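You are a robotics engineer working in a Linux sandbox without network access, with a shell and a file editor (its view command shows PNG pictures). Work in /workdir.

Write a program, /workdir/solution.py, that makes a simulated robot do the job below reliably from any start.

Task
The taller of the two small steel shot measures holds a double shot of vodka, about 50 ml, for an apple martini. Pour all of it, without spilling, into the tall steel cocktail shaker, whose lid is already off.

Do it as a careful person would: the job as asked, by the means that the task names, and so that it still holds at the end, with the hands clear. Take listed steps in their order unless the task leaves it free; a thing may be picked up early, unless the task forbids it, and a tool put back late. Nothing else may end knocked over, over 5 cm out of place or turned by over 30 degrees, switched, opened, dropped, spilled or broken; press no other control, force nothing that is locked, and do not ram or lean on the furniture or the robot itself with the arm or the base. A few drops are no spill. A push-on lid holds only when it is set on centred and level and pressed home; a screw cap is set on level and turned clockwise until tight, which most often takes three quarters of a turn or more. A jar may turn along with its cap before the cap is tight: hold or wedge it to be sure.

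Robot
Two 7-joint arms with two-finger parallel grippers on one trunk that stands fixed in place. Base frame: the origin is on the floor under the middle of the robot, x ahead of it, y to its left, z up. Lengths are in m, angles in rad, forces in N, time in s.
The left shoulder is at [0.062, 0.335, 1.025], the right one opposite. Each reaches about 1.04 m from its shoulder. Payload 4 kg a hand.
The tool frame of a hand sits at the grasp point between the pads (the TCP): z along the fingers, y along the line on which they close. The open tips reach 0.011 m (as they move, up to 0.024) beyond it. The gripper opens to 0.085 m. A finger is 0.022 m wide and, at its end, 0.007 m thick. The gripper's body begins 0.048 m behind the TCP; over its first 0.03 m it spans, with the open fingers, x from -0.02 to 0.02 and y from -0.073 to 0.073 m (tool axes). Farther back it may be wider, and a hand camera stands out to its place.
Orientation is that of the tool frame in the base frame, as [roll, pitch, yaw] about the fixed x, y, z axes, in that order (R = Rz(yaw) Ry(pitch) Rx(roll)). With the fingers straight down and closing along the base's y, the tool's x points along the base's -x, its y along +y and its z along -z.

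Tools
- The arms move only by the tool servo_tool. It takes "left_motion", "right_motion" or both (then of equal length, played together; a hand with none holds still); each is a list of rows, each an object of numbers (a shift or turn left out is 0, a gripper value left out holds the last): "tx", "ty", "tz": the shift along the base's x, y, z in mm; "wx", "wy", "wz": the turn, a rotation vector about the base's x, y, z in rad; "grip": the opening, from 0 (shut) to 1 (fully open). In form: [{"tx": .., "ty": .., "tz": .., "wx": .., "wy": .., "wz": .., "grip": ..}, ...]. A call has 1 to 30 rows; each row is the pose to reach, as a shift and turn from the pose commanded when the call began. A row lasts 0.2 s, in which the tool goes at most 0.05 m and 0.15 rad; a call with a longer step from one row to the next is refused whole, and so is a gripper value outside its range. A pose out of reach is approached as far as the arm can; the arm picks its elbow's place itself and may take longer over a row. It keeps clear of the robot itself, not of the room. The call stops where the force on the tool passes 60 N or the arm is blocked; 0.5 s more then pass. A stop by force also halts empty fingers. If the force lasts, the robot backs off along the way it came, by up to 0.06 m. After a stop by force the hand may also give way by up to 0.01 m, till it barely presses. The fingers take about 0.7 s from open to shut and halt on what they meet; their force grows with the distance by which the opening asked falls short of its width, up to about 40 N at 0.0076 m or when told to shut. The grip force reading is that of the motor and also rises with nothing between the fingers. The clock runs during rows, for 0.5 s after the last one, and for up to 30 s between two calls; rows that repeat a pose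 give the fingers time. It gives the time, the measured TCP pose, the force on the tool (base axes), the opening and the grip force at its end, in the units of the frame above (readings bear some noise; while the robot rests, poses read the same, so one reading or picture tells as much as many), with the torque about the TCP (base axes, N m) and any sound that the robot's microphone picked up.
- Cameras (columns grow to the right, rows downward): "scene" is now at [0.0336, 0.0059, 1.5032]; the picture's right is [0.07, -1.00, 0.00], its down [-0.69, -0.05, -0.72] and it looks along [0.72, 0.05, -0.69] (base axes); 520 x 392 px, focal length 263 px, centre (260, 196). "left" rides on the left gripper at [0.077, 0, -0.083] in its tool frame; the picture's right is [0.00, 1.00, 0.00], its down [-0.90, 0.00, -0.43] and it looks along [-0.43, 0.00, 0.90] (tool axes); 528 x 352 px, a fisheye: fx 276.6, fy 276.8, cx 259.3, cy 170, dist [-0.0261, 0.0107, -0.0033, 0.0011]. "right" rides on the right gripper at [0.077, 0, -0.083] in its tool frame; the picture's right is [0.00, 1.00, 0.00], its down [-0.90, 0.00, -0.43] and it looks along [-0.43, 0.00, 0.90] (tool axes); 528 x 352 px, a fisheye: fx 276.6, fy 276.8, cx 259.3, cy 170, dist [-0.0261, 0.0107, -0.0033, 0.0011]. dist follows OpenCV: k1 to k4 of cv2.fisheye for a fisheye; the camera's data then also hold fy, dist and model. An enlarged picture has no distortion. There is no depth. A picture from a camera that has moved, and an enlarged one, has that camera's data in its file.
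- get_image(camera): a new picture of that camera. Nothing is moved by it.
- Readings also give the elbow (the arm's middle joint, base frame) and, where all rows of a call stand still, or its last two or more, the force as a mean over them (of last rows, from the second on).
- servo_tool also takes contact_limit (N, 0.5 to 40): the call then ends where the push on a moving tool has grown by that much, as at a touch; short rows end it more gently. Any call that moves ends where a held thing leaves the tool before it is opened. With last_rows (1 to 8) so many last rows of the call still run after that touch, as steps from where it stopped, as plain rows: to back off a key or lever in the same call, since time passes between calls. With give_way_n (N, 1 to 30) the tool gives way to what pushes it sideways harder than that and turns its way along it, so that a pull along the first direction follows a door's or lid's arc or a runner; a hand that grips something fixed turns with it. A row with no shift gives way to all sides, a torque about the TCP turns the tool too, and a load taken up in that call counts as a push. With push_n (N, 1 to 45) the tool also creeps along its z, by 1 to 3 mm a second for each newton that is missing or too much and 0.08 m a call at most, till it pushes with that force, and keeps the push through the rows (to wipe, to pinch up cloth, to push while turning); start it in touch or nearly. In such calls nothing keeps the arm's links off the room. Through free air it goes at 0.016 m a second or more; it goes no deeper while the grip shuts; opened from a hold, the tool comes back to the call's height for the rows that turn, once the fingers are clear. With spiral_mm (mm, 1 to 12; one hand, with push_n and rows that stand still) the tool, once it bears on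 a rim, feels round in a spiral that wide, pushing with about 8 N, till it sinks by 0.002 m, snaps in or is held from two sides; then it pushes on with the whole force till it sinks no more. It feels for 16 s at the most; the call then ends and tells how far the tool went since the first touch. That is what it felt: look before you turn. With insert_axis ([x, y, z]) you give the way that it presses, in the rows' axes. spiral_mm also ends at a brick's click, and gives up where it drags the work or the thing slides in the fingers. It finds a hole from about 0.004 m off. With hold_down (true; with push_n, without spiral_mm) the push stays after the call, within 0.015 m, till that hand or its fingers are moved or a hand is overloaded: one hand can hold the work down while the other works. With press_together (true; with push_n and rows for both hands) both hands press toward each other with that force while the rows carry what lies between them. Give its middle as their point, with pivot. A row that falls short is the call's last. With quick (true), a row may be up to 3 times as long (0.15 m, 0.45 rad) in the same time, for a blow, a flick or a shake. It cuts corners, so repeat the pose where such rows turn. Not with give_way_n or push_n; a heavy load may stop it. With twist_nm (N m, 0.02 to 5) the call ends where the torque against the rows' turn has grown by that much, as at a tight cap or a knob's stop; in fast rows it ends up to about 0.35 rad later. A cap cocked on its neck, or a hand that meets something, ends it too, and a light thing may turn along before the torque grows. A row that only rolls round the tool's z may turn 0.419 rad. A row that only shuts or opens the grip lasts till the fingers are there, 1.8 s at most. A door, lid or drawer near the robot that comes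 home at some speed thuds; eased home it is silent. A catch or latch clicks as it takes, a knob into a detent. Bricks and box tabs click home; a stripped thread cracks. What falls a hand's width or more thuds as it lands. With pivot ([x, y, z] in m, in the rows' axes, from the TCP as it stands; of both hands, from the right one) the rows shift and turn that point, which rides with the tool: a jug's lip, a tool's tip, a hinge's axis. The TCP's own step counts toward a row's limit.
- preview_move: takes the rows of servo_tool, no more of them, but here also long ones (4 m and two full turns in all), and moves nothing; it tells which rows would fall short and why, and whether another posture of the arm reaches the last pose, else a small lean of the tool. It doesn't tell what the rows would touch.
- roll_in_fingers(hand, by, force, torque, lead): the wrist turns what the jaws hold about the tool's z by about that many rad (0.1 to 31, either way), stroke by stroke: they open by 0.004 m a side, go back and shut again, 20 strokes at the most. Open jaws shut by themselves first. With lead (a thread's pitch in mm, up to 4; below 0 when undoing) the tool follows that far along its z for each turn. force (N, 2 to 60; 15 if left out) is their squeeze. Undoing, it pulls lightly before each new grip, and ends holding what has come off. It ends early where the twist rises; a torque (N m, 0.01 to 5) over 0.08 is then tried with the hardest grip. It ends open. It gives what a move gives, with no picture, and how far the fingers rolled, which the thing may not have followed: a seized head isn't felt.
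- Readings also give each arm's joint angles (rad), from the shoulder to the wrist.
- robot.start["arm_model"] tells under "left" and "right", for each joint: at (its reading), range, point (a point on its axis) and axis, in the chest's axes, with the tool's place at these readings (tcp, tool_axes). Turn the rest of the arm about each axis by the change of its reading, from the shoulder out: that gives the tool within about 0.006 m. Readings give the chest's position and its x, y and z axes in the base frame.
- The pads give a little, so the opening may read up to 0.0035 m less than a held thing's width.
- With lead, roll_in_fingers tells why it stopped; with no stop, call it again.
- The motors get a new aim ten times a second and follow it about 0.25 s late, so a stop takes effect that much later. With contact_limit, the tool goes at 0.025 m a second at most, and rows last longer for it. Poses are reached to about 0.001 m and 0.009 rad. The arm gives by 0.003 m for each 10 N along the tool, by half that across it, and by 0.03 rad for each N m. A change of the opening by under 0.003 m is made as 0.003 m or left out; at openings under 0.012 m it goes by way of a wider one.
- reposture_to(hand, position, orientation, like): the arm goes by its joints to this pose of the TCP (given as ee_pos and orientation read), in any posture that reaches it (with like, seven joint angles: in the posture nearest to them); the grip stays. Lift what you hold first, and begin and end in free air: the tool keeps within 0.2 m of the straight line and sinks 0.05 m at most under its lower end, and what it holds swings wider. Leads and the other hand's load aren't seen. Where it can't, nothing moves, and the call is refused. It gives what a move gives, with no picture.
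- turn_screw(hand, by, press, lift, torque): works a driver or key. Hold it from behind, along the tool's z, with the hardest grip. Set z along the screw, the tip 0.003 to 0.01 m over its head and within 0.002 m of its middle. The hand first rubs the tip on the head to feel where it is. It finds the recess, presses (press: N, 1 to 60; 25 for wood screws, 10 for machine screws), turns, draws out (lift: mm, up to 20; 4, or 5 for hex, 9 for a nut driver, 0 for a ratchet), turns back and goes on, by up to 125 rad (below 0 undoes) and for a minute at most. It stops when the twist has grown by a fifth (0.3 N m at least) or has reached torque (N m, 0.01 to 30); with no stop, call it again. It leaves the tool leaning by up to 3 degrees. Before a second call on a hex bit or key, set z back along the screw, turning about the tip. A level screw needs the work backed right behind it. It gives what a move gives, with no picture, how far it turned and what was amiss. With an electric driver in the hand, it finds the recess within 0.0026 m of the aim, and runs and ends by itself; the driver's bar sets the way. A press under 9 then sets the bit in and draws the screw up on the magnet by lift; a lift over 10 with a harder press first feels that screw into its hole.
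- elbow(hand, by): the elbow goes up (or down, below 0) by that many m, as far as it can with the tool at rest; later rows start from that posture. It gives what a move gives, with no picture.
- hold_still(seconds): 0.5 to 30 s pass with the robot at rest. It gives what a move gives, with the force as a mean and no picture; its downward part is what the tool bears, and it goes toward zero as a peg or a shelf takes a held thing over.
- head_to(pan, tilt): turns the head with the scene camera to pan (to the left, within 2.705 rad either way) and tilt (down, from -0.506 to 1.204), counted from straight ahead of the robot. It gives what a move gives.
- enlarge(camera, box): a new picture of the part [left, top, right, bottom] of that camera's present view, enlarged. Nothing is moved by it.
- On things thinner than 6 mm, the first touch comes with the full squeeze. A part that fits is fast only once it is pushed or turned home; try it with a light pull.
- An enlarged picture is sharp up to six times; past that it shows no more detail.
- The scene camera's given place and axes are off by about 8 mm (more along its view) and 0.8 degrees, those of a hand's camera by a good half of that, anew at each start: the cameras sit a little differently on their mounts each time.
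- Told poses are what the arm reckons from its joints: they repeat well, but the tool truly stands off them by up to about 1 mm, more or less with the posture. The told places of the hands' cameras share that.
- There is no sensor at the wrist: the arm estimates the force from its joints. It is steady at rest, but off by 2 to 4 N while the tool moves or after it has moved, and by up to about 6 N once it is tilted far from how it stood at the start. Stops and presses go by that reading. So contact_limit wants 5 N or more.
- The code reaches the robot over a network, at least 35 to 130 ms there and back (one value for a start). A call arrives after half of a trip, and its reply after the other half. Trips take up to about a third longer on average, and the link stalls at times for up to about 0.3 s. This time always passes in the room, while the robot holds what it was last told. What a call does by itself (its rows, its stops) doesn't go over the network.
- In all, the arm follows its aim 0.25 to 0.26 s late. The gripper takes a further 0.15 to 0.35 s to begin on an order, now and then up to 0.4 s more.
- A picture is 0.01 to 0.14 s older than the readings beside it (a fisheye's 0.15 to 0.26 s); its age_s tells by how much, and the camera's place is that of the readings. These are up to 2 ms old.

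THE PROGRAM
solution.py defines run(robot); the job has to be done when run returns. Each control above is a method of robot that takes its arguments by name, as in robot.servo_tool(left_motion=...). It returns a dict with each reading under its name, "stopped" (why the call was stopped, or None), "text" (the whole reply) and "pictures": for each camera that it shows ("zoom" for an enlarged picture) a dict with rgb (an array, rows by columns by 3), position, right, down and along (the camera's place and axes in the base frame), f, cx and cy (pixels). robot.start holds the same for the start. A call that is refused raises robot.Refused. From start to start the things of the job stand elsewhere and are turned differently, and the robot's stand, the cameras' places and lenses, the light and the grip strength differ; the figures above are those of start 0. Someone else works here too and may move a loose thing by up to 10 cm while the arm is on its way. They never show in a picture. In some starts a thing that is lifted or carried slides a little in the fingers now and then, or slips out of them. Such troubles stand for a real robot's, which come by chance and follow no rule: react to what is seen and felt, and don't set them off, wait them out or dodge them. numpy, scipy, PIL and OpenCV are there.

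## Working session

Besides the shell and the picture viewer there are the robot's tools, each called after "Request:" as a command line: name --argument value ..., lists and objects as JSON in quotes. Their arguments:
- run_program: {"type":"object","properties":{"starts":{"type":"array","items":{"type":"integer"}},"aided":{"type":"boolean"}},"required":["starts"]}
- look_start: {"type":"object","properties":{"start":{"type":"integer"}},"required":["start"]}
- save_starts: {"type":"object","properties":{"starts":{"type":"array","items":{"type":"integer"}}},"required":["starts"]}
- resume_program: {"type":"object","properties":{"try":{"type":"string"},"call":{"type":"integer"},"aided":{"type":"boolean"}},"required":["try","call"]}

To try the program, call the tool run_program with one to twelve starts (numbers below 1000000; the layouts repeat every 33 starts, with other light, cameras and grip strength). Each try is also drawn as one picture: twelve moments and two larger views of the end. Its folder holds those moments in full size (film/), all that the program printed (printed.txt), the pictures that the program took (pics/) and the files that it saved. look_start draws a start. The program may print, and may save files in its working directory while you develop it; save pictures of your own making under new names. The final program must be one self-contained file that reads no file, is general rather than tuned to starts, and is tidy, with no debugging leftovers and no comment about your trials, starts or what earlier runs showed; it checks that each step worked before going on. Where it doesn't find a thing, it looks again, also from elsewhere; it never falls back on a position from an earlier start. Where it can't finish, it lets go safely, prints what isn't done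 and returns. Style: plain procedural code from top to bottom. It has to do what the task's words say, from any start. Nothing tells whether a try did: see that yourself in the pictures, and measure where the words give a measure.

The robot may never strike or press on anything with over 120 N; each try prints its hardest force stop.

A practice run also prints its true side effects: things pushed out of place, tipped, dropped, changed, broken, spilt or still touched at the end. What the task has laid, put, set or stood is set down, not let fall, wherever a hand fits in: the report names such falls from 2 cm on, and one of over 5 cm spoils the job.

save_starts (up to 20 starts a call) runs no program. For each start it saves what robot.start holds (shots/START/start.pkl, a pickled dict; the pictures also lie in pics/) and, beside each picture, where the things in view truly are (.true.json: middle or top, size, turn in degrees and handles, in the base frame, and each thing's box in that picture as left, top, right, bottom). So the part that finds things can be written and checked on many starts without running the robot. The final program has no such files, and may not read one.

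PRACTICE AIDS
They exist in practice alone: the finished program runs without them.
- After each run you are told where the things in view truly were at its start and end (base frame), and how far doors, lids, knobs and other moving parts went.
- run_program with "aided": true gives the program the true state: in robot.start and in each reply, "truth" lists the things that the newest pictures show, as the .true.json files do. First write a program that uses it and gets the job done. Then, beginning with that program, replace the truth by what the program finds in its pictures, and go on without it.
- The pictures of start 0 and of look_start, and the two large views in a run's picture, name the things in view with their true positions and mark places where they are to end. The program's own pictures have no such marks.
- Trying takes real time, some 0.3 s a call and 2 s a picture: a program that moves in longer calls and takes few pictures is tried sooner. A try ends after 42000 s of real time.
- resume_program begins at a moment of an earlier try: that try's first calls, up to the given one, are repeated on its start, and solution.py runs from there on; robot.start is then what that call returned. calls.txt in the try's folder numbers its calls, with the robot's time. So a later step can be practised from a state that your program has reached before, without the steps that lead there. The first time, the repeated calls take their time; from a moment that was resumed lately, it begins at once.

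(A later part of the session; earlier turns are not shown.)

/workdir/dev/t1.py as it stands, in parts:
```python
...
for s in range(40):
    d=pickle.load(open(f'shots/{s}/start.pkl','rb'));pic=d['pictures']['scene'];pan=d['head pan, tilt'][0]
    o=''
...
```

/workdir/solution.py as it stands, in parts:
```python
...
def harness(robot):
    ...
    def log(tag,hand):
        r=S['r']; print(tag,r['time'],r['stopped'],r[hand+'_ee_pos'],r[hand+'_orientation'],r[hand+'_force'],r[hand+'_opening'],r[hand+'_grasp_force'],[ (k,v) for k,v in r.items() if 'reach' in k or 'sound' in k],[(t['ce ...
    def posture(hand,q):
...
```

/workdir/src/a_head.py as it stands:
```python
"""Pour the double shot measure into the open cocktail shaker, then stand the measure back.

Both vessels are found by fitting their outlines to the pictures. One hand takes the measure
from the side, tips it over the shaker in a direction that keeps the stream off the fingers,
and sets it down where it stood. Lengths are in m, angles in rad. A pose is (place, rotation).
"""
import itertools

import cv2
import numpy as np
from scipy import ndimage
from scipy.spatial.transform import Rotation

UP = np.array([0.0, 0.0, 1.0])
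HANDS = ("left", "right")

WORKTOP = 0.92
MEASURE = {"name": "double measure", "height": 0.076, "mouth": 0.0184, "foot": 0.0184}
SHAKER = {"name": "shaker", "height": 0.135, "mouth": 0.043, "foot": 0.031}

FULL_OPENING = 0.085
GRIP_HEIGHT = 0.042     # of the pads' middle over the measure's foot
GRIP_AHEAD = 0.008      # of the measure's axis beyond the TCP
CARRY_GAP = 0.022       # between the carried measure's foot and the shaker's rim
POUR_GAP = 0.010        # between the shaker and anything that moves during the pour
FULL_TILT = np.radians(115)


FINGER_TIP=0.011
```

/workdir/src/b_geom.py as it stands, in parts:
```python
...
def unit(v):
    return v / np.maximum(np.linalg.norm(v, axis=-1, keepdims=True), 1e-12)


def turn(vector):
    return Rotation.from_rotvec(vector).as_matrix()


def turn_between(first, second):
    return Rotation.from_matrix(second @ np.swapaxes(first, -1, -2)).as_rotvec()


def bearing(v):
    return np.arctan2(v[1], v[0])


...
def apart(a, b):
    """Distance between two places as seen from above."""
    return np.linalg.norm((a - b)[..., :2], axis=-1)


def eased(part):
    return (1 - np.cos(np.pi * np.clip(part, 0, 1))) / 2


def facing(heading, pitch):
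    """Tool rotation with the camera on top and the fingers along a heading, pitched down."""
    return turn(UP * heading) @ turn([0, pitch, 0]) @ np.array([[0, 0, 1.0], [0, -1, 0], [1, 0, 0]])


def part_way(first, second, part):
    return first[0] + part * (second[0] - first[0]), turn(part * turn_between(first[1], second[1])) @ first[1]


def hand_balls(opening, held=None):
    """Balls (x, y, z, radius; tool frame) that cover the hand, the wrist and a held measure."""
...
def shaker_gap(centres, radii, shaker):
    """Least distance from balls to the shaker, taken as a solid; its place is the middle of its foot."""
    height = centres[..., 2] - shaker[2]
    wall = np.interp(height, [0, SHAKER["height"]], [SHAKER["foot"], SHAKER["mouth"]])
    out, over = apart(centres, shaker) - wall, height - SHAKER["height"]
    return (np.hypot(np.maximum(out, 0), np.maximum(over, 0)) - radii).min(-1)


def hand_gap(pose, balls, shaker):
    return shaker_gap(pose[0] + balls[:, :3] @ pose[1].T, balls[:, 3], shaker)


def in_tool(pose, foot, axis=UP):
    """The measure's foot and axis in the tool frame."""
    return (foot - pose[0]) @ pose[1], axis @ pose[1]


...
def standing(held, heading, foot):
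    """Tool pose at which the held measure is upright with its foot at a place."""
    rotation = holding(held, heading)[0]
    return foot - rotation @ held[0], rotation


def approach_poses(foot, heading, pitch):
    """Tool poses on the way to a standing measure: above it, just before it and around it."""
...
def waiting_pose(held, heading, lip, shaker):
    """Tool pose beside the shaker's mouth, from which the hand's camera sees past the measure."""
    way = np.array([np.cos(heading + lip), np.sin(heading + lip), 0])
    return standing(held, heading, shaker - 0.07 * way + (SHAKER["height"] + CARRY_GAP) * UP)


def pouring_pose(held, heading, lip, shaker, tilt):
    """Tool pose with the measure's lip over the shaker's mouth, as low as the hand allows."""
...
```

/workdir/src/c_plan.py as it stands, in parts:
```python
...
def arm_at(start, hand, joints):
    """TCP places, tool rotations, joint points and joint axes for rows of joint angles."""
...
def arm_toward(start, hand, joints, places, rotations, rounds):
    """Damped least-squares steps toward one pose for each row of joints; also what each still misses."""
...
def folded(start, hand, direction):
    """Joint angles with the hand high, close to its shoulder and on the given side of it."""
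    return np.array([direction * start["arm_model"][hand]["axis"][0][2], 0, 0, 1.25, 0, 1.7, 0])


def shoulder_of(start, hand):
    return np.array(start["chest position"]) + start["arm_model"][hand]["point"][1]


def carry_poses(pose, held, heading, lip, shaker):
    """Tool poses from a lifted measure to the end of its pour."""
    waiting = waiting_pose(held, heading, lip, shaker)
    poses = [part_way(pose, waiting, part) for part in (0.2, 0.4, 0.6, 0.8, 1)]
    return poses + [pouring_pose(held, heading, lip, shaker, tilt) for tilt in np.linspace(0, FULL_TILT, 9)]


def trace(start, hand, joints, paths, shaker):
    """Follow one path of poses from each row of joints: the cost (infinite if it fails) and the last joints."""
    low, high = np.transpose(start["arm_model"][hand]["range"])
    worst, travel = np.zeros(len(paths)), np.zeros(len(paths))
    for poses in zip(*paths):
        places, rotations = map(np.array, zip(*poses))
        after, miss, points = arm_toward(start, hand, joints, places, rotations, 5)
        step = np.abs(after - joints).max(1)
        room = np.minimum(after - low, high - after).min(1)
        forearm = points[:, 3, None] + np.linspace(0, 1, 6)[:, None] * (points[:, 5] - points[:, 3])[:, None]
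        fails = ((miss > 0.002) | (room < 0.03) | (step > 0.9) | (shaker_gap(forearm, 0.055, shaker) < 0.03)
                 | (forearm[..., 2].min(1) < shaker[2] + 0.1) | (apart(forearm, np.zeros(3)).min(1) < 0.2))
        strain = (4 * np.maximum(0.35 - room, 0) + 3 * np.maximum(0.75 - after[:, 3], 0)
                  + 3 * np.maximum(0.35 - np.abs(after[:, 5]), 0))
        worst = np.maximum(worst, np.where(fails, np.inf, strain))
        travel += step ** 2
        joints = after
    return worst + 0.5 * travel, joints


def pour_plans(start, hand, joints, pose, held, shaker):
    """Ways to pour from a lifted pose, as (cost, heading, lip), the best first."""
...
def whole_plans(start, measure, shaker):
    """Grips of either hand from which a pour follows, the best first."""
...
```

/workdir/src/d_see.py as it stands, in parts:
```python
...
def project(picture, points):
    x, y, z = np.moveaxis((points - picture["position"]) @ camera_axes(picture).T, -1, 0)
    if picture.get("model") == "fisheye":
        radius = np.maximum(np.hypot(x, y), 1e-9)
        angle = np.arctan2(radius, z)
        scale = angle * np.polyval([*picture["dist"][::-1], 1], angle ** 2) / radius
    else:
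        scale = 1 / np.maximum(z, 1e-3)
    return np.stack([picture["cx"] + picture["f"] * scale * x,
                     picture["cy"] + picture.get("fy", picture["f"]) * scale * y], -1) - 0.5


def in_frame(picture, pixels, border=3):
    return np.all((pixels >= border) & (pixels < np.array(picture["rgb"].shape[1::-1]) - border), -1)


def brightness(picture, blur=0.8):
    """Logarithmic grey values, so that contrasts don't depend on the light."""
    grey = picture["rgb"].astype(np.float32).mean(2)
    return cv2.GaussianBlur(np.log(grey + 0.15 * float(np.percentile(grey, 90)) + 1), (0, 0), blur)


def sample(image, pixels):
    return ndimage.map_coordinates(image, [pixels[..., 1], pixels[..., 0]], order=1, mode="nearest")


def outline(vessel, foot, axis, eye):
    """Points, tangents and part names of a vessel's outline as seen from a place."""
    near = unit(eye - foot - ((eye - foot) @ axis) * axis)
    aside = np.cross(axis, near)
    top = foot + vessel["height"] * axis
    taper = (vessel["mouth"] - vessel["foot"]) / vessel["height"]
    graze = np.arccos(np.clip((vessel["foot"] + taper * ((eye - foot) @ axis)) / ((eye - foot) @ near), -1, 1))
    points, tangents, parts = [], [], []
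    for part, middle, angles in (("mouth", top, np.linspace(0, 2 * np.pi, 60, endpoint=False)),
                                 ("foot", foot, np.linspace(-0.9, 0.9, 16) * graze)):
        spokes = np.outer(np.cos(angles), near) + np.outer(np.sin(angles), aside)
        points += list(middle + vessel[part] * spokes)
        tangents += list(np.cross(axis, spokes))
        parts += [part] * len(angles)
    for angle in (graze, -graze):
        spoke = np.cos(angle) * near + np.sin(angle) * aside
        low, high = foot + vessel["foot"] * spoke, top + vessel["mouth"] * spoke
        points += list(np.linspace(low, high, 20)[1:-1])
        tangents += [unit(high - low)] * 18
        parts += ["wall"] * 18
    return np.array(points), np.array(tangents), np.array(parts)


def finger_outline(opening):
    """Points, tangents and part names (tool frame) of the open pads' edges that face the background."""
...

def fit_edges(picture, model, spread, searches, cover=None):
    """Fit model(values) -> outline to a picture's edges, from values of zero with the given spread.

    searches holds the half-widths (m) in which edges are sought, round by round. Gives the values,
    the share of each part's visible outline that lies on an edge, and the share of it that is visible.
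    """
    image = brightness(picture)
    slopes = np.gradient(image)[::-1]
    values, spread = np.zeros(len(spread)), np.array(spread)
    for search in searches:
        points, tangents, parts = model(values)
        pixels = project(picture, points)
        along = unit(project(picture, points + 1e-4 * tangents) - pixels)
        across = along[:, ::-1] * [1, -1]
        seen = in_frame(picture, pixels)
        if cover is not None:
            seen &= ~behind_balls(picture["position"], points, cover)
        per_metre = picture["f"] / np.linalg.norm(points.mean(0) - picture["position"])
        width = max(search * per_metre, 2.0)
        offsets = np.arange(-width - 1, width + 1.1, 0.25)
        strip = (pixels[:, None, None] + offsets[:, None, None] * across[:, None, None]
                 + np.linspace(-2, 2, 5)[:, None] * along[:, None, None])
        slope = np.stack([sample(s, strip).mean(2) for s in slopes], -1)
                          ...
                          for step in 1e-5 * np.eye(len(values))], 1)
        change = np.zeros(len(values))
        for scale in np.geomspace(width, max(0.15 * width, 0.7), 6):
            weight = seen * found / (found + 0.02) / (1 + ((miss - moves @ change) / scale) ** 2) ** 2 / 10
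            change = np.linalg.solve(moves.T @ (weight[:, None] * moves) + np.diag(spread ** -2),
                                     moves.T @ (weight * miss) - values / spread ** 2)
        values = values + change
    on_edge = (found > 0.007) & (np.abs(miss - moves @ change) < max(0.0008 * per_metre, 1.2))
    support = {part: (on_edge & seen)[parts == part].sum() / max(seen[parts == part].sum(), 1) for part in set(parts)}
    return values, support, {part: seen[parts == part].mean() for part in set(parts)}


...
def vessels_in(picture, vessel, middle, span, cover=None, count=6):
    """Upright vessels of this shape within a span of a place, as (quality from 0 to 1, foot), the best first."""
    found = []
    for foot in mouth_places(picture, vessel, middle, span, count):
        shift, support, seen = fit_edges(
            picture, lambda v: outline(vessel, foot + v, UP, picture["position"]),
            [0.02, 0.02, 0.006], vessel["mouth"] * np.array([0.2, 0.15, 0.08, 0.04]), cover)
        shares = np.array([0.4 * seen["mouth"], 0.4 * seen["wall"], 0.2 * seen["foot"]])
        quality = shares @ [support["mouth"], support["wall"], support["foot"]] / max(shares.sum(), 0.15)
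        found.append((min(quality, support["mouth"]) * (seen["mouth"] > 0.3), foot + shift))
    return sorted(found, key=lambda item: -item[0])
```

View /workdir/dev/v.png

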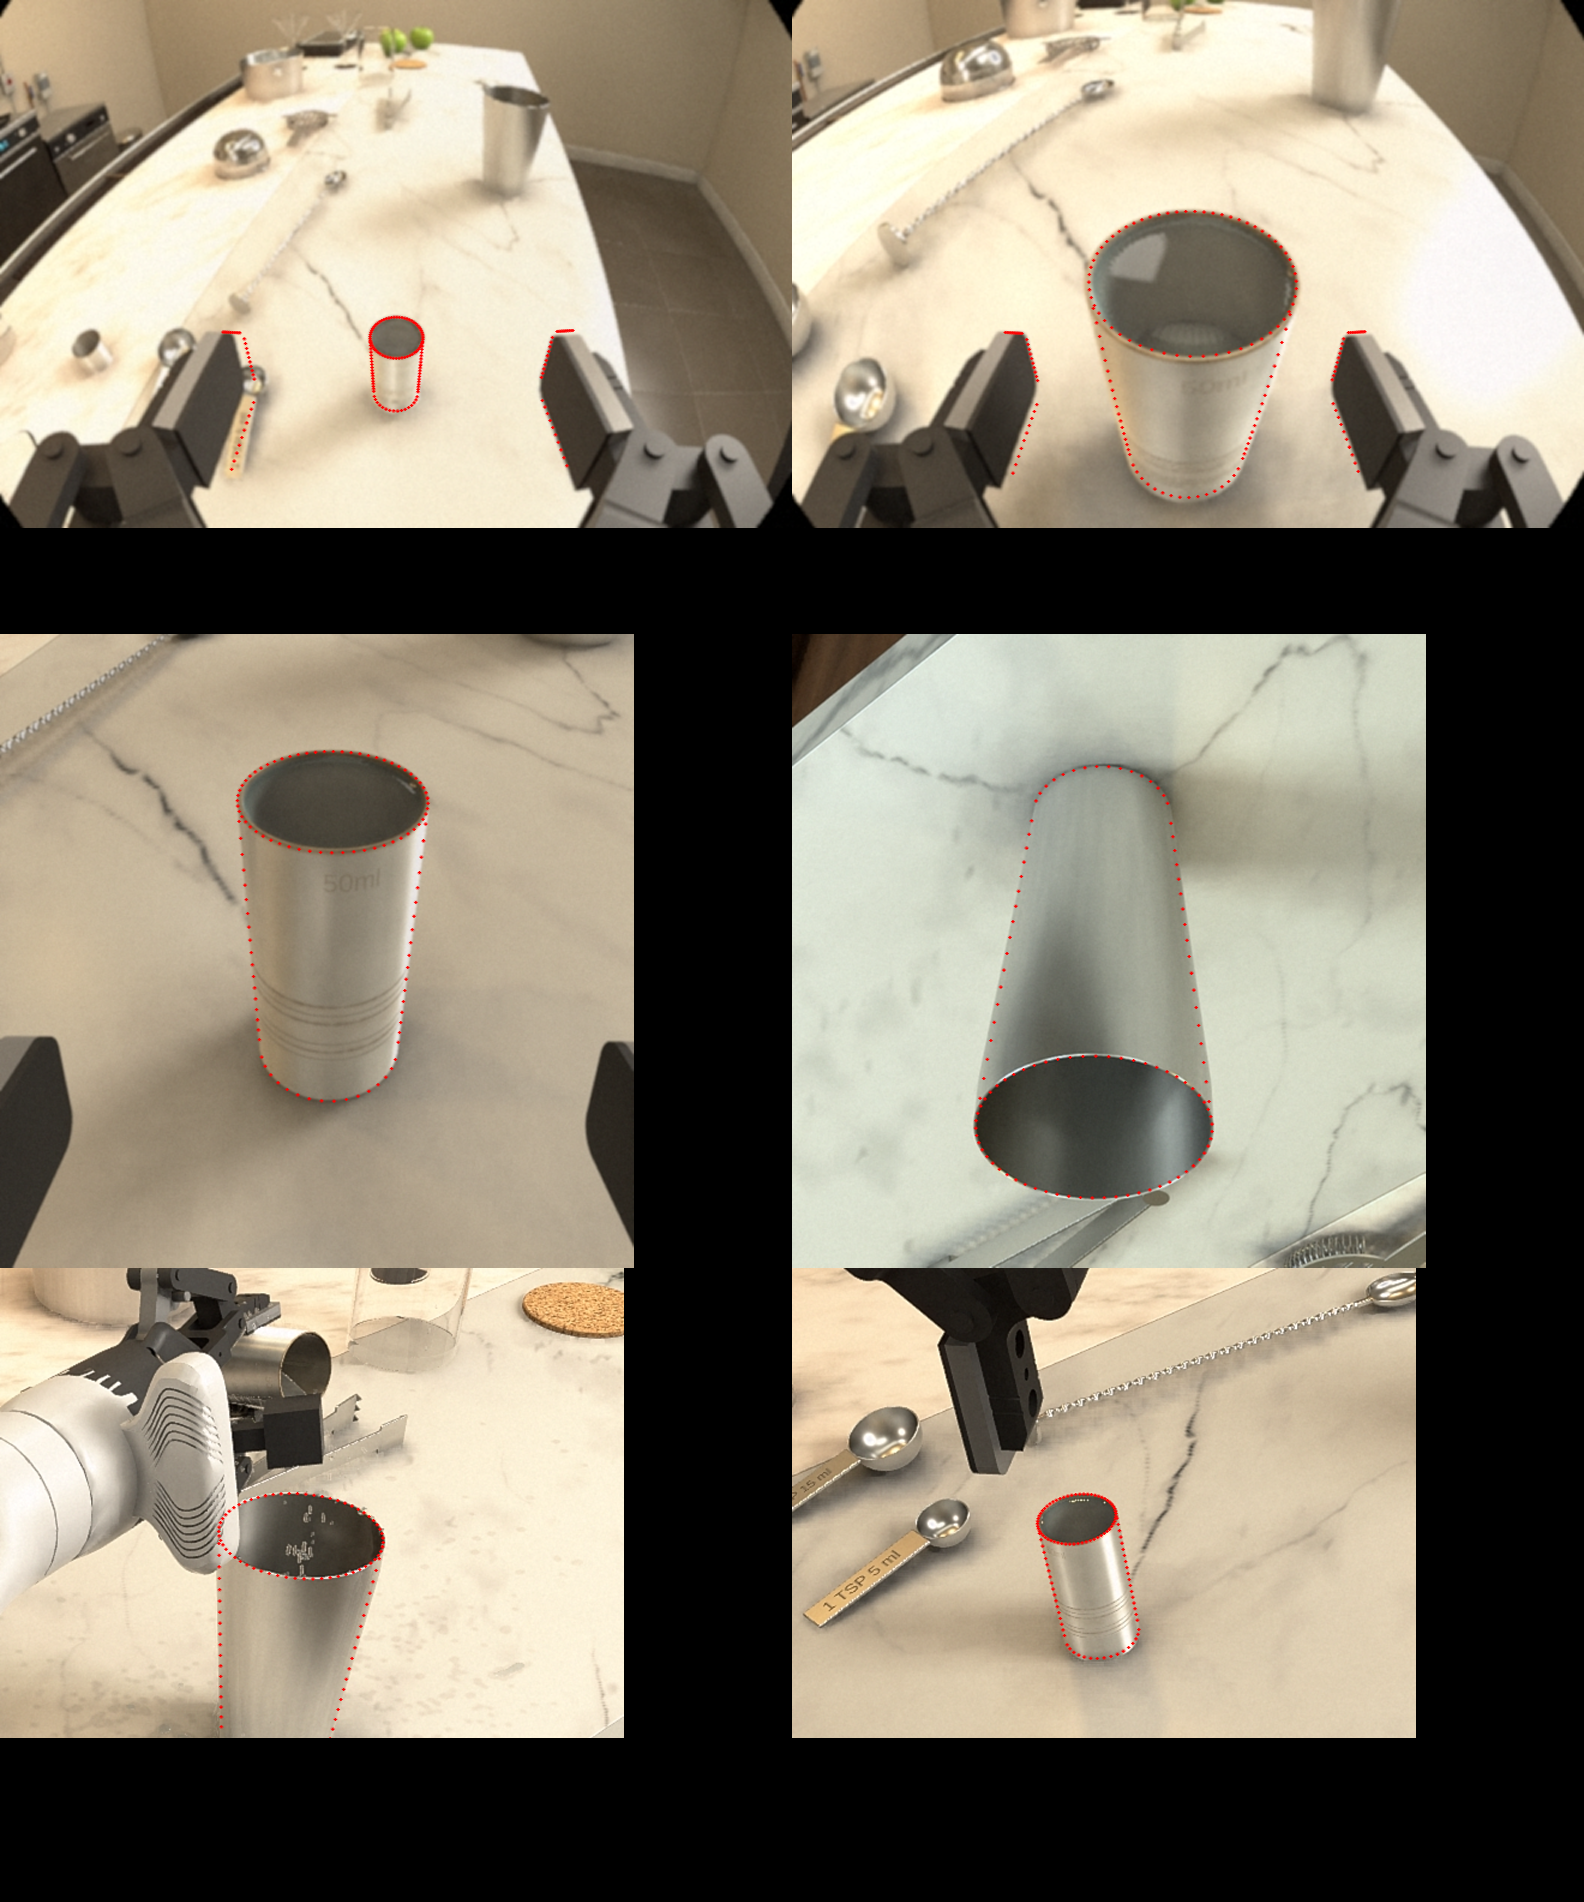

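```bash
cd /workdir && python3 - <<'E'
import re
p='src/a_head.py';s=open(p).read()
s=s.replace('FINGER_TIP=0.011\n','')
s=s.replace('"mouth": 0.0184, "foot": 0.0184}','"mouth": 0.0181, "foot": 0.0184, "belly": 0.0002}').replace('"mouth": 0.043, "foot": 0.031}','"mouth": 0.0427, "foot": 0.0315, "belly": 0.002}')
s=s.replace('FULL_OPENING = 0.085\n','FULL_OPENING = 0.085\nFINGER_TIP = 0.011      # of the open fingers beyond the TCP\n')
s=s.replace('FULL_TILT = np.radians(115)\n','FULL_TILT = np.radians(115)\nGOOD_FIT = 0.66         # share of an outline that has to lie on edges\n')
open(p,'w').write(s)
p='src/b_geom.py';s=open(p).read()
s=s.replace('''[SHAKER["foot"], SHAKER["mouth"]])\n''','''[SHAKER["foot"] + 2 * SHAKER["belly"], SHAKER["mouth"]])\n''')
open(p,'w').write(s)
p='src/c_plan.py';s=open(p).read()
s=s.replace('''                  + 3 * np.maximum(0.35 - np.abs(after[:, 5]), 0))''','''                  + 3 * np.maximum(0.35 - np.abs(after[:, 5]), 0)
                  + 10 * np.maximum(shaker[2] + 0.28 - points[:, 3, 2], 0))''')
open(p,'w').write(s)
p='src/d_see.py';s=open(p).read()
s=s.replace('''        points += list(np.linspace(low, high, 20)[1:-1])
        tangents += [unit(high - low)] * 18
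        parts += ["wall"] * 18
''','''        rise = np.linspace(0.05, 0.95, 18)[:, None]
        wall = low + rise * (high - low) + 4 * rise * (1 - rise) * vessel["belly"] * spoke
        points += list(wall)
        tangents += list(unit(np.gradient(wall, axis=0)))
        parts += ["wall"] * len(wall)
''')
s=s.replace('''def fit_edges(''','''def drawn(picture, points, tangents):
    """An outline's pixels, with the directions along it and across it (toward a mouth's or pad's dark side)."""
    pixels = project(picture, points)
    along = unit(project(picture, points + 1e-4 * tangents) - pixels)
    return pixels, along, along[..., ::-1] * [1, -1]


def darkest_inside(picture, points, tangents, slack):
    """Which of many outlines best encloses something dark, to within a slack (m)."""
    reach = slack * picture["f"] / np.linalg.norm(points.mean((0, 1)) - picture["position"])
    image = brightness(picture, reach / 2)
    pixels, _, across = drawn(picture, points, tangents)
    contrast = sample(image, pixels - reach * across) - sample(image, pixels + reach * across)
    return np.argmax(np.tanh(1.5 * contrast).mean(1))


def fit_edges(''')
s=s.replace('''        pixels = project(picture, points)
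        along = unit(project(picture, points + 1e-4 * tangents) - pixels)
        across = along[:, ::-1] * [1, -1]
        seen''','''        pixels, along, across = drawn(picture, points, tangents)
        seen''')
s=s.replace('''    searches holds the half-widths (m) in which edges are sought, round by round. Gives the values,
    the share of each part's visible outline that lies on an edge, and the share of it that is visible.
''','''    searches holds the half-widths (m) in which edges are sought, round by round; cover holds balls that
    may hide some of the outline. Gives the values and, for each point, its part, whether it is in view
    and whether it lies on an edge.
''')
s=s.replace('''    support = {part: (on_edge & seen)[parts == part].sum() / max(seen[parts == part].sum(), 1) for part in set(parts)}
    return values, support, {part: seen[parts == part].mean() for part in set(parts)}
''','''    return values, parts, seen, on_edge


def fit_quality(parts, seen, on_edge):
    """Share of a vessel's visible outline that lies on edges; nought if too little of its mouth is in view."""
    mouth = parts == "mouth"
    if seen[mouth].mean() < 0.3:
        return 0.0
    return min(np.average(on_edge[seen], weights=np.where(mouth, 1, 1.7)[seen]), on_edge[mouth & seen].mean())
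''')
s=s[:s.index('        shift, support, seen = fit_edges(')]+'''        shift, *fit = fit_edges(picture, lambda v: outline(vessel, foot + v, UP, picture["position"]),
                                [0.02, 0.02, 0.006], vessel["mouth"] * np.array([0.2, 0.15, 0.08, 0.04]), cover)
        found.append((fit_quality(*fit), foot + shift))
    return sorted(found, key=lambda item: -item[0])


def camera_offset(picture, pose, opening):
    """How far a hand's camera sits off its told place (tool frame), by its open fingers; None if unclear."""
    points, tangents, parts = finger_outline(opening)
    points, tangents = pose[0] + points @ pose[1].T, tangents @ pose[1].T
    grid = np.array(list(itertools.product(np.arange(-0.018, 0.0181, 0.0012), repeat=3)))
    rough = grid[darkest_inside(picture, points - grid[:, None], tangents, 0.001)]
    fine, _, _, on_edge = fit_edges(picture, lambda v: (points - rough - v, tangents, parts),
                                    [0.003] * 3, [0.001, 0.0006, 0.0004])
    return (rough + fine) @ pose[1] if on_edge.mean() > GOOD_FIT else None


def held_in(picture, pose, held):
    """The measure's foot and axis (tool frame) after it may have slid between the pads; None if not there."""
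    def slid(values):
        rotation = turn([0, values[2], 0])
        middle = held[0] + MEASURE["height"] * held[1]
        return middle + [values[0], values[3], values[1]] + rotation @ (held[0] - middle), rotation @ held[1]

    def model(values):
        foot, axis = slid(values)
        return outline(MEASURE, pose[0] + pose[1] @ foot, pose[1] @ axis, picture["position"])

    grid = np.array(list(itertools.product(np.arange(-0.03, 0.0121, 0.002), np.arange(-0.02, 0.0201, 0.002),
                                           np.arange(-0.45, 0.46, 0.15), [0])))
    points, tangents, parts = map(np.array, zip(*map(model, grid)))
    mouth = parts[0] == "mouth"
    rough = grid[darkest_inside(picture, points[:, mouth], tangents[:, mouth], 0.0018)]
    fine, parts, _, on_edge = fit_edges(picture, lambda v: model(rough + v), [0.005, 0.005, 0.2, 0.001],
                                        [0.003, 0.002, 0.0015, 0.001, 0.0007])
    return slid(rough + fine) if on_edge[parts == "mouth"].mean() > GOOD_FIT else None


'''
open(p,'w').write(s)
E
cat > src/e_move.py <<'E'
# ---------------------------------------------------------------- moving

def pose_of(job, hand):
    readings = job["readings"]
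    return np.array(readings[hand + "_ee_pos"]), Rotation.from_euler("xyz", readings[hand + "_orientation"]).as_matrix()


def rows_for(job, hand, poses):
    """The poses as the argument of servo_tool or preview_move."""
    place, rotation = pose_of(job, hand)
    rows = [np.r_[1000 * (pose[0] - place), turn_between(rotation, pose[1])].tolist() for pose in poses]
    return {hand + "_motion": [dict(zip(("tx", "ty", "tz", "wx", "wy", "wz"), row)) for row in rows]}


def reachable(job, hand, poses):
    return "fall short" not in job["robot"].preview_move(**rows_for(job, hand, poses))["text"]


def play(job, hand, poses, **options):
    """Go through up to 30 poses in one call; tells whether the tool came to the last."""
    job["readings"] = job["robot"].servo_tool(**rows_for(job, hand, poses), **options)
    place, rotation = pose_of(job, hand)
    return (not job["readings"]["stopped"] and np.linalg.norm(place - poses[-1][0]) < 0.005
            and np.linalg.norm(turn_between(rotation, poses[-1][1])) < 0.04)


def glide(job, hand, target, pace=0.25):
    """Go straight to a pose, from rest to rest, speeding up and slowing down by about pace (m/s^2)."""
    now = pose_of(job, hand)
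    length, angle = np.linalg.norm(target[0] - now[0]), np.linalg.norm(turn_between(now[1], target[1]))
    seconds = max(np.pi * np.sqrt(length / pace / 2), length / 0.14, angle / 0.42)
    count = int(np.clip(np.ceil(seconds / 0.2), 2, 30))
    if seconds > 6:
        return glide(job, hand, part_way(now, target, 0.5), pace) and glide(job, hand, target, pace)
    return play(job, hand, [part_way(now, target, part) for part in eased(np.arange(1, count + 1) / count)])


def set_fingers(job, hand, openings):
    rows = [{"grip": float(opening / FULL_OPENING)} for opening in openings]
    job["readings"] = job["robot"].servo_tool(**{hand + "_motion": rows})


def take_posture(job, hand, joints):
    """Bring an empty arm into a posture; tells whether it got there."""
    place, rotation, _, _ = arm_at(job["start"], hand, joints)
    try:
        job["readings"] = job["robot"].reposture_to(
            hand=hand, position=place[0].tolist(), like=joints.tolist(),
            orientation=Rotation.from_matrix(rotation[0]).as_euler("xyz").tolist())
    except job["robot"].Refused:
        return False
    return np.linalg.norm(pose_of(job, hand)[0] - place[0]) < 0.01


def park(job, hand):
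    """Fold an arm to its own side, out of the head's view and of the other arm's way."""
    start = job["start"]
    out = pose_of(job, hand)[0] - shoulder_of(start, hand)
    if np.linalg.norm(out[:2]) > 0.45:
        take_posture(job, hand, folded(start, hand, bearing(out)))
    return take_posture(job, hand, folded(start, hand, 1.5 if hand == "left" else -1.6))


E
cat > src/f_look.py <<'E'
# ---------------------------------------------------------------- looking

def corrected(job, camera, picture):
    if camera not in job["offsets"]:
        return picture
    return dict(picture, position=picture["position"] + pose_of(job, camera)[1] @ job["offsets"][camera])


def whole_view(job, camera):
    picture = job["robot"].get_image(camera=camera)["pictures"][camera]
    if camera == "scene":
        job["scene"] = picture
    return corrected(job, camera, picture)


def camera_now(job, camera):
    """The data of a camera where it now is, without a new picture."""
    if camera == "scene":
        return job["scene"]
    picture = job["start"]["pictures"][camera]
    then, now = pose_of({"readings": job["start"]}, camera), pose_of(job, camera)
    rotation = now[1] @ then[1].T
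    axes = {name: rotation @ picture[name] for name in ("right", "down", "along")}
    return corrected(job, camera, dict(picture, position=now[0] + rotation @ (picture["position"] - then[0]), **axes))


def close_view(job, camera, vessel, foot, margin, axis=UP):
    """An enlarged picture of a vessel's place and a margin round it; None if its mouth is out of view."""
    view = camera_now(job, camera)
    points, _, parts = outline(vessel, foot, axis, view["position"])
    pixels = project(view, points)
    if in_frame(view, pixels)[parts == "mouth"].mean() < 0.6:
        return None
    size = np.array(view["rgb"].shape[1::-1])
    half = np.ptp(pixels, axis=0).max() / 2 + margin * view["f"] / np.linalg.norm(foot - view["position"])
    half = np.clip(half, 33, size[1] / 2)
    middle = np.clip((pixels.min(0) + pixels.max(0)) / 2, half, size - half)
    box = np.r_[middle - half, middle + half].round().astype(int).tolist()
    return corrected(job, camera, job["robot"].enlarge(camera=camera, box=box)["pictures"]["zoom"])


def cover_of(job, camera):
    """Balls (base frame) on the parts of the hands that may hide something from a camera."""
    cover = []
    for hand in HANDS:
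        place, rotation = pose_of(job, hand)
        balls = hand_balls(job["readings"][hand + "_opening"], job["held"] if hand == job["hand"] else None)
        balls = balls[balls[:, 2] > -0.07] if hand == camera else balls
        cover.append(np.c_[place + balls[:, :3] @ rotation.T, balls[:, 3]])
    return np.vstack(cover)


def seen_at(job, camera, vessel, foot, margin):
    """The vessel's foot if a close look shows it within a margin of this place, else None."""
    picture = close_view(job, camera, vessel, foot, margin)
    found = vessels_in(picture, vessel, foot, margin, cover_of(job, camera), 4) if picture else []
    if not found or found[0][0] < GOOD_FIT:
        return None
    best = found[0][1]
    near = camera in job["offsets"] and np.linalg.norm(best - picture["position"]) < 0.4
    return best if near else np.r_[best[:2], foot[2]]


def seen_near(job, camera, vessel, middle, span, picture=None):
    """The vessel's foot if it shows within a span of a place and a close look bears that out, else None."""
    picture = picture or whole_view(job, camera)
    for quality, foot in vessels_in(picture, vessel, middle, span, cover_of(job, camera), 20)[:3]:
        foot = seen_at(job, camera, vessel, np.r_[foot[:2], middle[2]], 0.02) if quality > 0.35 else None
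        if foot is not None:
            return foot
    return None


def search(job, vessel):
    """Look for a vessel all over the worktop: with the head, turning it, then with the hands' cameras."""
    first = job["start"]["head pan, tilt"][0]
    for pan in first + np.array([0, -0.55, 0.55, -1.1, 1.1]):
        if np.abs(np.subtract(job["readings"]["head pan, tilt"], [pan, 0.65])).max() > 0.02:
            job["readings"] = job["robot"].head_to(pan=float(pan), tilt=0.65)
        foot = seen_near(job, "scene", vessel, np.array([0.7 * np.cos(pan), 0.7 * np.sin(pan), WORKTOP]), 0.55)
        if foot is not None:
            return foot
    for hand in HANDS:
        for direction in first + np.array([0, -0.6, 0.6]):
            if take_posture(job, hand, folded(job["start"], hand, direction) - [0, 0, 0, 0, 0, 0.8, 0]):
                ahead = pose_of(job, hand)[0][:2] + 0.1 * np.array([np.cos(direction), np.sin(direction)])
                foot = seen_near(job, hand, vessel, np.r_[ahead, WORKTOP], 0.45)
                if foot is not None:
                    break
        park(job, hand)
        if foot is not None:
            return foot
    raise RuntimeError(f"the {vessel['name']} is nowhere to be seen standing")


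def look_again(job, vessel, foot, cameras):
    """Where a vessel now stands that was last seen at a place; None if none of the cameras shows it."""
    for camera in cameras:
        if camera == "scene" and abs(bearing(foot) - job["readings"]["head pan, tilt"][0]) > 0.45:
            job["readings"] = job["robot"].head_to(pan=float(bearing(foot)), tilt=0.65)
            whole_view(job, camera)
        found = seen_at(job, camera, vessel, foot, 0.035)
        if found is None:
            found = seen_near(job, camera, vessel, foot, 0.16)
        if found is not None:
            return found
    return None


def calibrate(job, hand):
    """Learn where the hand's camera really sits, if that is still unknown; tells whether it is known."""
    if hand not in job["offsets"]:
        offset = camera_offset(whole_view(job, hand), pose_of(job, hand), job["readings"][hand + "_opening"])
        if offset is not None:
            job["offsets"][hand] = offset
    return hand in job["offsets"]


def still_held(job):
    """Feel and look whether the measure is in the fingers, and note how it lies there now."""
    hand = job["hand"]
    if abs(job["readings"][hand + "_opening"] - 2 * MEASURE["foot"]) > 0.008:
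        job["held"] = None
        return False
    pose = pose_of(job, hand)
    foot, axis = job["held"]
    picture = close_view(job, hand, MEASURE, pose[0] + pose[1] @ foot, 0.02, pose[1] @ axis)
    held = held_in(picture, pose, job["held"]) if picture else None
    if held is not None and (np.linalg.norm(held[0] - foot) > 0.003 or np.linalg.norm(held[1] - axis) > 0.04):
        job["held"] = held
    return True


E
cat > src/g_job.py <<'E'
# ---------------------------------------------------------------- the job

def hover(job):
    """Bring the better suited hand above the measure, posed so that the whole job is within reach."""
    start = job["start"]
    for plan in whole_plans(start, job["measure"], job["shaker"])[:6]:
        hand = plan["hand"]
        if job["hand"] not in (None, hand):
            park(job, job["hand"])
        job["hand"] = hand
        above, before, around = approach_poses(job["measure"], plan["heading"], plan["pitch"])
        if np.linalg.norm(pose_of(job, hand)[0] - above[0]) > 0.3:
            take_posture(job, hand, folded(start, hand, bearing(above[0] - shoulder_of(start, hand))))
        if not take_posture(job, hand, plan["joints"]):
            continue
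        for _, heading, lip in plan["pours"][:4]:
            rest = carry_poses(plan["lifted"], plan["held"], heading, lip, job["shaker"])
            if reachable(job, hand, [before, around, plan["lifted"]] + rest):
                return plan
    raise RuntimeError("neither arm can both take the measure and tip it over the shaker")


def follow_shaker(job, cameras):
    """Look where the shaker stands now; tells whether it was seen."""
    shaker = look_again(job, SHAKER, job["shaker"], cameras)
    if shaker is not None:
        job["shaker"] = np.r_[shaker[:2], job["measure"][2]]
    return shaker is not None


def follow_measure(job, leeway):
    """Look where the measure stands now; tells whether that is within a leeway of where it stood."""
    measure = look_again(job, MEASURE, job["measure"], [job["hand"]])
    if measure is None:
        return False
    moved = apart(measure, job["measure"])
    job["measure"] = measure
    return moved < leeway


def rise(job):
    """Take the open hand straight up, over the top of the shaker."""
    place, rotation = pose_of(job, job["hand"])
    glide(job, job["hand"], (np.r_[place[:2], max(place[2], job["measure"][2] + 0.24)], rotation))


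def reach_around(job, plan):
    """Bring the open fingers round the measure, looking at every stage; False if things have moved."""
    hand = job["hand"]
    balls = hand_balls(FULL_OPENING)
    calibrate(job, hand)
    if not follow_measure(job, 0.05):
        return False
    for stage, part in ((0, 0.45), (0, 1), (1, 1)):
        if apart(job["shaker"], pose_of(job, hand)[0]) < 0.35:
            follow_shaker(job, [hand, "scene"])
        poses = approach_poses(job["measure"], plan["heading"], plan["pitch"])
        target = part_way(poses[stage], poses[stage + 1], part)
        way = [part_way(pose_of(job, hand), target, share) for share in (0.25, 0.5, 0.75, 1)]
        if min(hand_gap(pose, balls, job["shaker"]) for pose in way) < 0.004 or not glide(job, hand, target):
            return False
        calibrate(job, hand)
        if not follow_measure(job, 0.02):
            return False
    for _ in range(3):
        target = approach_poses(job["measure"], plan["heading"], plan["pitch"])[2]
        off = np.abs((target[0] - pose_of(job, hand)[0]) @ target[1])
        if np.all(off < [0.002, 0.0005, 0.002]):
            break
        if not (glide(job, hand, target) and follow_measure(job, 0.005)):
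            return False
    return True


def take_measure(job):
    """Close the fingers on the standing measure, in small steps so as not to jolt it."""
    for _ in range(6):
        plan = hover(job)
        hand = job["hand"]
        if reach_around(job, plan):
            width = 2 * MEASURE["foot"]
            set_fingers(job, hand, width + np.array([0.035, 0.022, 0.0099]))
            for step in (0.0066, 0.0033, 0.0, -0.0033, -0.0066, -width):
                set_fingers(job, hand, [width + step])
            job["held"] = in_tool(pose_of(job, hand), job["measure"])
            job["heading"] = plan["heading"]
            if still_held(job):
                return
            set_fingers(job, hand, [FULL_OPENING])
        rise(job)
        measure = look_again(job, MEASURE, job["measure"], [hand, "scene"])
        if measure is None:
            park(job, hand)
            measure = search(job, MEASURE)
        job["measure"] = measure
        follow_shaker(job, [hand, "scene"])
    raise RuntimeError("the fingers did not get hold of the measure")


def heading_of(job):
    return bearing(pose_of(job, job["hand"])[1][:, 2])


def lift(job):
    """Raise the measure, upright, until its foot clears the shaker's rim; False if it has left the fingers."""
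    place, rotation = pose_of(job, job["hand"])
    foot = place + rotation @ job["held"][0]
    foot[2] = job["shaker"][2] + SHAKER["height"] + CARRY_GAP
    arrived = glide(job, job["hand"], standing(job["held"], heading_of(job), foot))
    if still_held(job) and not arrived:
        raise RuntimeError("the measure could not be lifted")
    return job["held"] is not None


def choose_pour(job):
    """Heading and lip of the best pour that the arm can reach from where it is."""
    hand, held, shaker = job["hand"], job["held"], job["shaker"]
    pose, joints = pose_of(job, hand), np.array(job["readings"][hand + "_joint angles"])
    for _, heading, lip in pour_plans(job["start"], hand, joints, pose, held, shaker)[:12]:
        if reachable(job, hand, carry_poses(pose, held, heading, lip, shaker)):
            return heading, lip
    raise RuntimeError("the shaker is out of reach for pouring")


def carry_to_shaker(job):
    """Bring the measure beside the shaker's mouth and see it there. Gives the pour, or None if the measure is lost."""
    hand = job["hand"]
    follow_shaker(job, [hand, "scene"])
    for _ in range(5):
        heading, lip = choose_pour(job)
        glide(job, hand, waiting_pose(job["held"], heading, lip, job["shaker"]))
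        if not still_held(job):
            return None
        if follow_shaker(job, [hand]):
            if np.linalg.norm(waiting_pose(job["held"], heading, lip, job["shaker"])[0] - pose_of(job, hand)[0]) < 0.04:
                return heading, lip
        elif not follow_shaker(job, ["scene"]):
            place, rotation = pose_of(job, hand)
            glide(job, hand, (place - 0.1 * rotation[:, 2], rotation))
            if not follow_shaker(job, [hand, "scene"]):
                break
    raise RuntimeError("the shaker's mouth could not be seen from close by")


def tilt_to(job, heading, lip, tilts):
    """Take the measure through tilts (degrees) over the shaker, joining that path smoothly from where it is."""
    poses = [pouring_pose(job["held"], heading, lip, job["shaker"], tilt) for tilt in np.radians(tilts)]
    place, rotation = pose_of(job, job["hand"])
    shift, twist = place - poses[0][0], turn_between(poses[0][1], rotation)
    lead_in = int(max(np.sqrt(np.linalg.norm(shift) / 0.002), np.linalg.norm(twist) / 0.05))
    poses = [(poses[0][0] + rest * shift, turn(rest * twist) @ poses[0][1])
             for rest in 1 - eased(np.arange(1, lead_in + 1) / (lead_in + 1))] + poses
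    return play(job, job["hand"], poses)


def pour(job, heading, lip):
    """Tip the measure out, let it drain and right it; tells whether it hung mouth down over the shaker."""
    tilts = np.r_[0, 2, 7, np.arange(14, 50, 7), np.arange(54, 90, 5)]
    ends = np.linspace(tilts[-1], np.degrees(FULL_TILT), 6)
    tipped = tilt_to(job, heading, lip, tilts) and still_held(job) and tilt_to(job, heading, lip, ends)
    job["readings"] = job["robot"].hold_still(seconds=2.5)
    if job["held"] is None or not still_held(job):
        return False
    axis = pose_of(job, job["hand"])[1] @ job["held"][1]
    tilt = np.degrees(np.arccos(axis[2]))
    tilt_to(job, heading, lip, np.linspace(tilt, 0, int(tilt / 6) + 2))
    still_held(job)
    return tipped and tilt > 100


def put_back(job):
    """Stand the held measure where it stood, feeling for the worktop, then let go and draw the hand away."""
    hand, heading = job["hand"], job["heading"]
    if not lift(job):
        return
    spot = job["measure"].copy()
    while hand_gap(standing(job["held"], heading, spot), hand_balls(0.06, job["held"]), job["shaker"]) < 0.004:
        spot += 0.005 * unit(spot - job["shaker"])
    glide(job, hand, standing(job["held"], heading, spot + (SHAKER["height"] + CARRY_GAP) * UP))
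    if not still_held(job):
        return
    glide(job, hand, standing(job["held"], heading, spot + 0.012 * UP))
    if not still_held(job):
        return
    heights = np.arange(0.009, -0.016, -0.0015)
    play(job, hand, [standing(job["held"], heading, spot + height * UP) for height in heights], contact_limit=6)
    set_fingers(job, hand, [0.034, 0.038, 0.042, 0.05, 0.06, 0.06])
    job["held"], job["measure"] = None, spot


def run(robot):
    job = {"robot": robot, "start": robot.start, "readings": robot.start, "scene": robot.start["pictures"]["scene"],
           "offsets": {}, "hand": None, "held": None}
    poured = False
    try:
        for hand in HANDS:
            park(job, hand)
        job["measure"] = search(job, MEASURE)
        job["shaker"] = search(job, SHAKER)
        for _ in range(3):
            take_measure(job)
            way = lift(job) and carry_to_shaker(job)
            poured = bool(way) and pour(job, *way)
            if job["held"] is not None:
                put_back(job)
            else:
                print("The measure slipped out of the fingers.")
                set_fingers(job, job["hand"], [FULL_OPENING])
            rise(job)
            set_fingers(job, job["hand"], [FULL_OPENING])
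            measure = look_again(job, MEASURE, job["measure"], [job["hand"], "scene"])
            if measure is None:
                park(job, job["hand"])
                measure = search(job, MEASURE)
            job["measure"] = measure
            if poured:
                break
        print("Done: the vodka is in the shaker and the measure stands again." if poured
              else "Not done: the measure was not emptied into the shaker.")
    except (RuntimeError, robot.Refused) as trouble:
        print(f"Not done: {trouble}.")
        if job["held"] is not None:
            put_back(job)
            rise(job)
E
cat > dev/wrap.py <<'E'


# ---- development logging
import pickle as _pk, time as _tm, traceback as _tb
np.set_printoptions(precision=4, suppress=True, linewidth=220)
_LOG = []; _S = {"T": {}, "n": 0}
class _Proxy:
    def __init__(s, r): s._r = r; s.start = r.start; s.Refused = r.Refused; _S["last"] = r.start
    def __getattr__(s, name):
        def f(**kw):
            _S["n"] += 1
            try: r = getattr(s._r, name)(**kw)
            except s.Refused as e:
                print("  #%d %s REFUSED %s" % (_S["n"], name, e)); raise
            for t in r.get("truth") or []:
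                if t["name"] in ("double shot measure", "cocktail shaker"):
                    o = _S["T"].get(t["name"])
                    if o and (np.linalg.norm(np.subtract(o["centre"], t["centre"])) > .004) and (t["name"][0] == "c" or not _S.get("job", {}).get("held")):
                        print("  MOVED", t["name"], o["centre"], t["centre"], "at call", _S["n"])
                    _S["T"][t["name"]] = t
            if "time" in r:
                _S["last"] = r
                h = kw.get("hand") or ("left" if "left_motion" in kw else "right" if "right_motion" in kw else _S.get("job", {}).get("hand") or "left")
                m = _S["T"].get("double shot measure"); rel = ""
                if m:
                    p, R = pose_of({"readings": r}, h); d = (np.array(m["centre"]) - p) @ R * 1000
                    if np.linalg.norm(d) < 300: rel = "cup %s tilt %s" % (d.round(1), m["tilt"])
                print("  #%d %s[%d] t=%.1f %s %s q=%s open %.4f F%s %s %s %s" % (_S["n"], name, len(kw.get(h + "_motion", [])), r["time"], h, r[h + "_ee_pos"], np.round(r[h + "_joint angles"], 2).tolist(), r[h + "_opening"], r[h + "_force"], rel, r["stopped"] or "", [(k, v) for k, v in r.items() if "reach" in k or "sound" in k or "heard" in k] or ""))
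            elif name == "preview_move": print("  #%d preview" % _S["n"], r["text"][:200])
            if r.get("pictures"):
                job = _S.get("job", {})
                _LOG.append(dict(n=_S["n"], name=name, kw=kw, truth=dict(_S["T"]), stage=list(_S.get("stack", [])), hand=job.get("hand"), held=job.get("held"), offsets=dict(job.get("offsets", {})), measure=job.get("measure"), shaker=job.get("shaker"),
                                 readings={k: v for k, v in _S["last"].items() if k not in ("pictures", "arm_model", "text")}))
            return r
        return f
def _trace(name, show):
    g = globals()[name]
    def f(*a, **k):
        if isinstance(a[0], dict) and "robot" in a[0]: _S["job"] = a[0]
        _S.setdefault("stack", []).append(name)
        try: r = g(*a, **k)
        finally: _S["stack"].pop()
        print(name, show(a, r)); return r
    globals()[name] = f
def _err(v, f):
    t = _S["T"].get("cocktail shaker" if v is SHAKER else "double shot measure")
    return "None" if f is None else "%s" % f + (" err %s" % ((f - np.r_[t["centre"][:2], t["foot_top_z"][0]]) * 1000).round(1) if t else "")
_trace("vessels_in", lambda a, r: "#%d %s %s" % (_S["n"], a[1]["name"], [round(float(q), 2) for q, f in r[:3]]))
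_trace("seen_at", lambda a, r: "%s %s %s" % (a[1], a[2]["name"], _err(a[2], r)))
_trace("camera_offset", lambda a, r: r)
_trace("held_in", lambda a, r: r and "d %s axis %s" % (((r[0] - a[2][0]) * 1000).round(1), (r[1] - a[2][1]).round(3)))
_trace("hover", lambda a, r: r and "%s cost %.2f head %.0f pitch %.0f" % (r["hand"], r["cost"], *np.degrees([r["heading"], r["pitch"]])))
_trace("choose_pour", lambda a, r: r and np.degrees(r).round())
for _n in ("reach_around", "lift", "pour", "put_back"): _trace(_n, lambda a, r: r)
_run = run
def _inspect(job):
    hand = job["hand"]
    if hand is None or job["held"] is not None: return
    _S["stack"] = ["inspect"]
    h = bearing(job["shaker"] - shoulder_of(job["start"], hand))
    R = facing(h, np.radians(35)); p = job["shaker"] + UP * 0.2 + 0.0 * R[:, 2]
    q, miss, _ = arm_toward(job["start"], hand, np.array([[folded(job["start"], hand, h)[0], .4, 0, 1.5, 0, 0.2, 0]]), p, R[None], 40)
    place, rot = pose_of(job, hand)
    if reachable(job, hand, [part_way((place, rot), (p, R), f) for f in (.25, .5, .75, 1)]): glide(job, hand, (p, R))
    else: glide(job, hand, (p + 0.02 * unit(rot[:, 2] * [1, 1, 0]), rot))
    close_view(job, hand, SHAKER, job["shaker"], 0.06)
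def run(robot):
    t = _tm.time()
    try:
        _run(_Proxy(robot))
        if INSPECT: _inspect(_S["job"])
    finally:
        _pk.dump(_LOG, open("log.pkl", "wb")); print("real time %.0f" % (_tm.time() - t))
        print(" " * 2500)
E
cat > dev/build.sh <<'E'
cd /workdir
cat src/[a-z]_*.py > solution.py
if [ "$1" != final ]; then cat dev/wrap.py >> solution.py; echo "INSPECT=${1:-0}" >> solution.py; fi
python3 -c "import ast;ast.parse(open('solution.py').read())"
E
bash dev/build.sh 1
```

```text
(no output)
```

Request:
run_program --starts '[0,7]' --aided true

```text
start 0: the program ran to its end; ended at 83 s after 51 calls; force stops 0; side effects: something was spilt; picture: runs/010_start0/film.png
truly, at the start (base frame, m): double shot measure middle [0.608, 0.225, 0.958], turned -130.0 degrees; cocktail shaker middle [0.79, -0.087, 0.988], turned -127.0 degrees
truly, at the end (base frame, m): double shot measure middle [0.609, 0.225, 0.958], turned -130.0 degrees; cocktail shaker middle [0.79, -0.087, 0.988], turned -127.0 degrees; bar spoon middle [0.849, 0.198, 0.932], turned -50.0 degrees; ice tongs middle [1.112, -0.11, 0.931], turned -42.0 degrees; lemon half middle [0.288, 0.751, 0.932], turned 95.0 degrees; side plate middle [0.322, 0.76, 0.93], turned -45.0 degrees; lemon half middle [0.346, 0.736, 0.932], turned -45.0 degrees; lemon half middle [0.331, 0.793, 0.932], turned 25.0 degrees; cocktail strainer middle [1.119, 0.075, 0.927], turned -37.0 degrees; shaker lid middle [1.068, 0.205, 0.948], turned -45.0 degrees

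start 7: the program ran to its end; ended at 73 s after 56 calls; force stops 0; side effects: none; picture: runs/010_start7/film.png
truly, at the start (base frame, m): double shot measure middle [0.416, -0.271, 0.958], turned 43.0 degrees; cocktail shaker middle [0.374, -0.846, 0.988], turned 41.0 degrees; lemon half middle [0.685, 0.227, 0.932], turned 50.0 degrees; side plate middle [0.715, 0.21, 0.93], turned -90.0 degrees; lemon half middle [0.715, 0.175, 0.932], turned -90.0 degrees; lemon half middle [0.745, 0.227, 0.932], turned -20.0 degrees
truly, at the end (base frame, m): double shot measure middle [0.416, -0.271, 0.958], turned 43.0 degrees; cocktail shaker middle [0.374, -0.846, 0.988], turned 41.0 degrees
```

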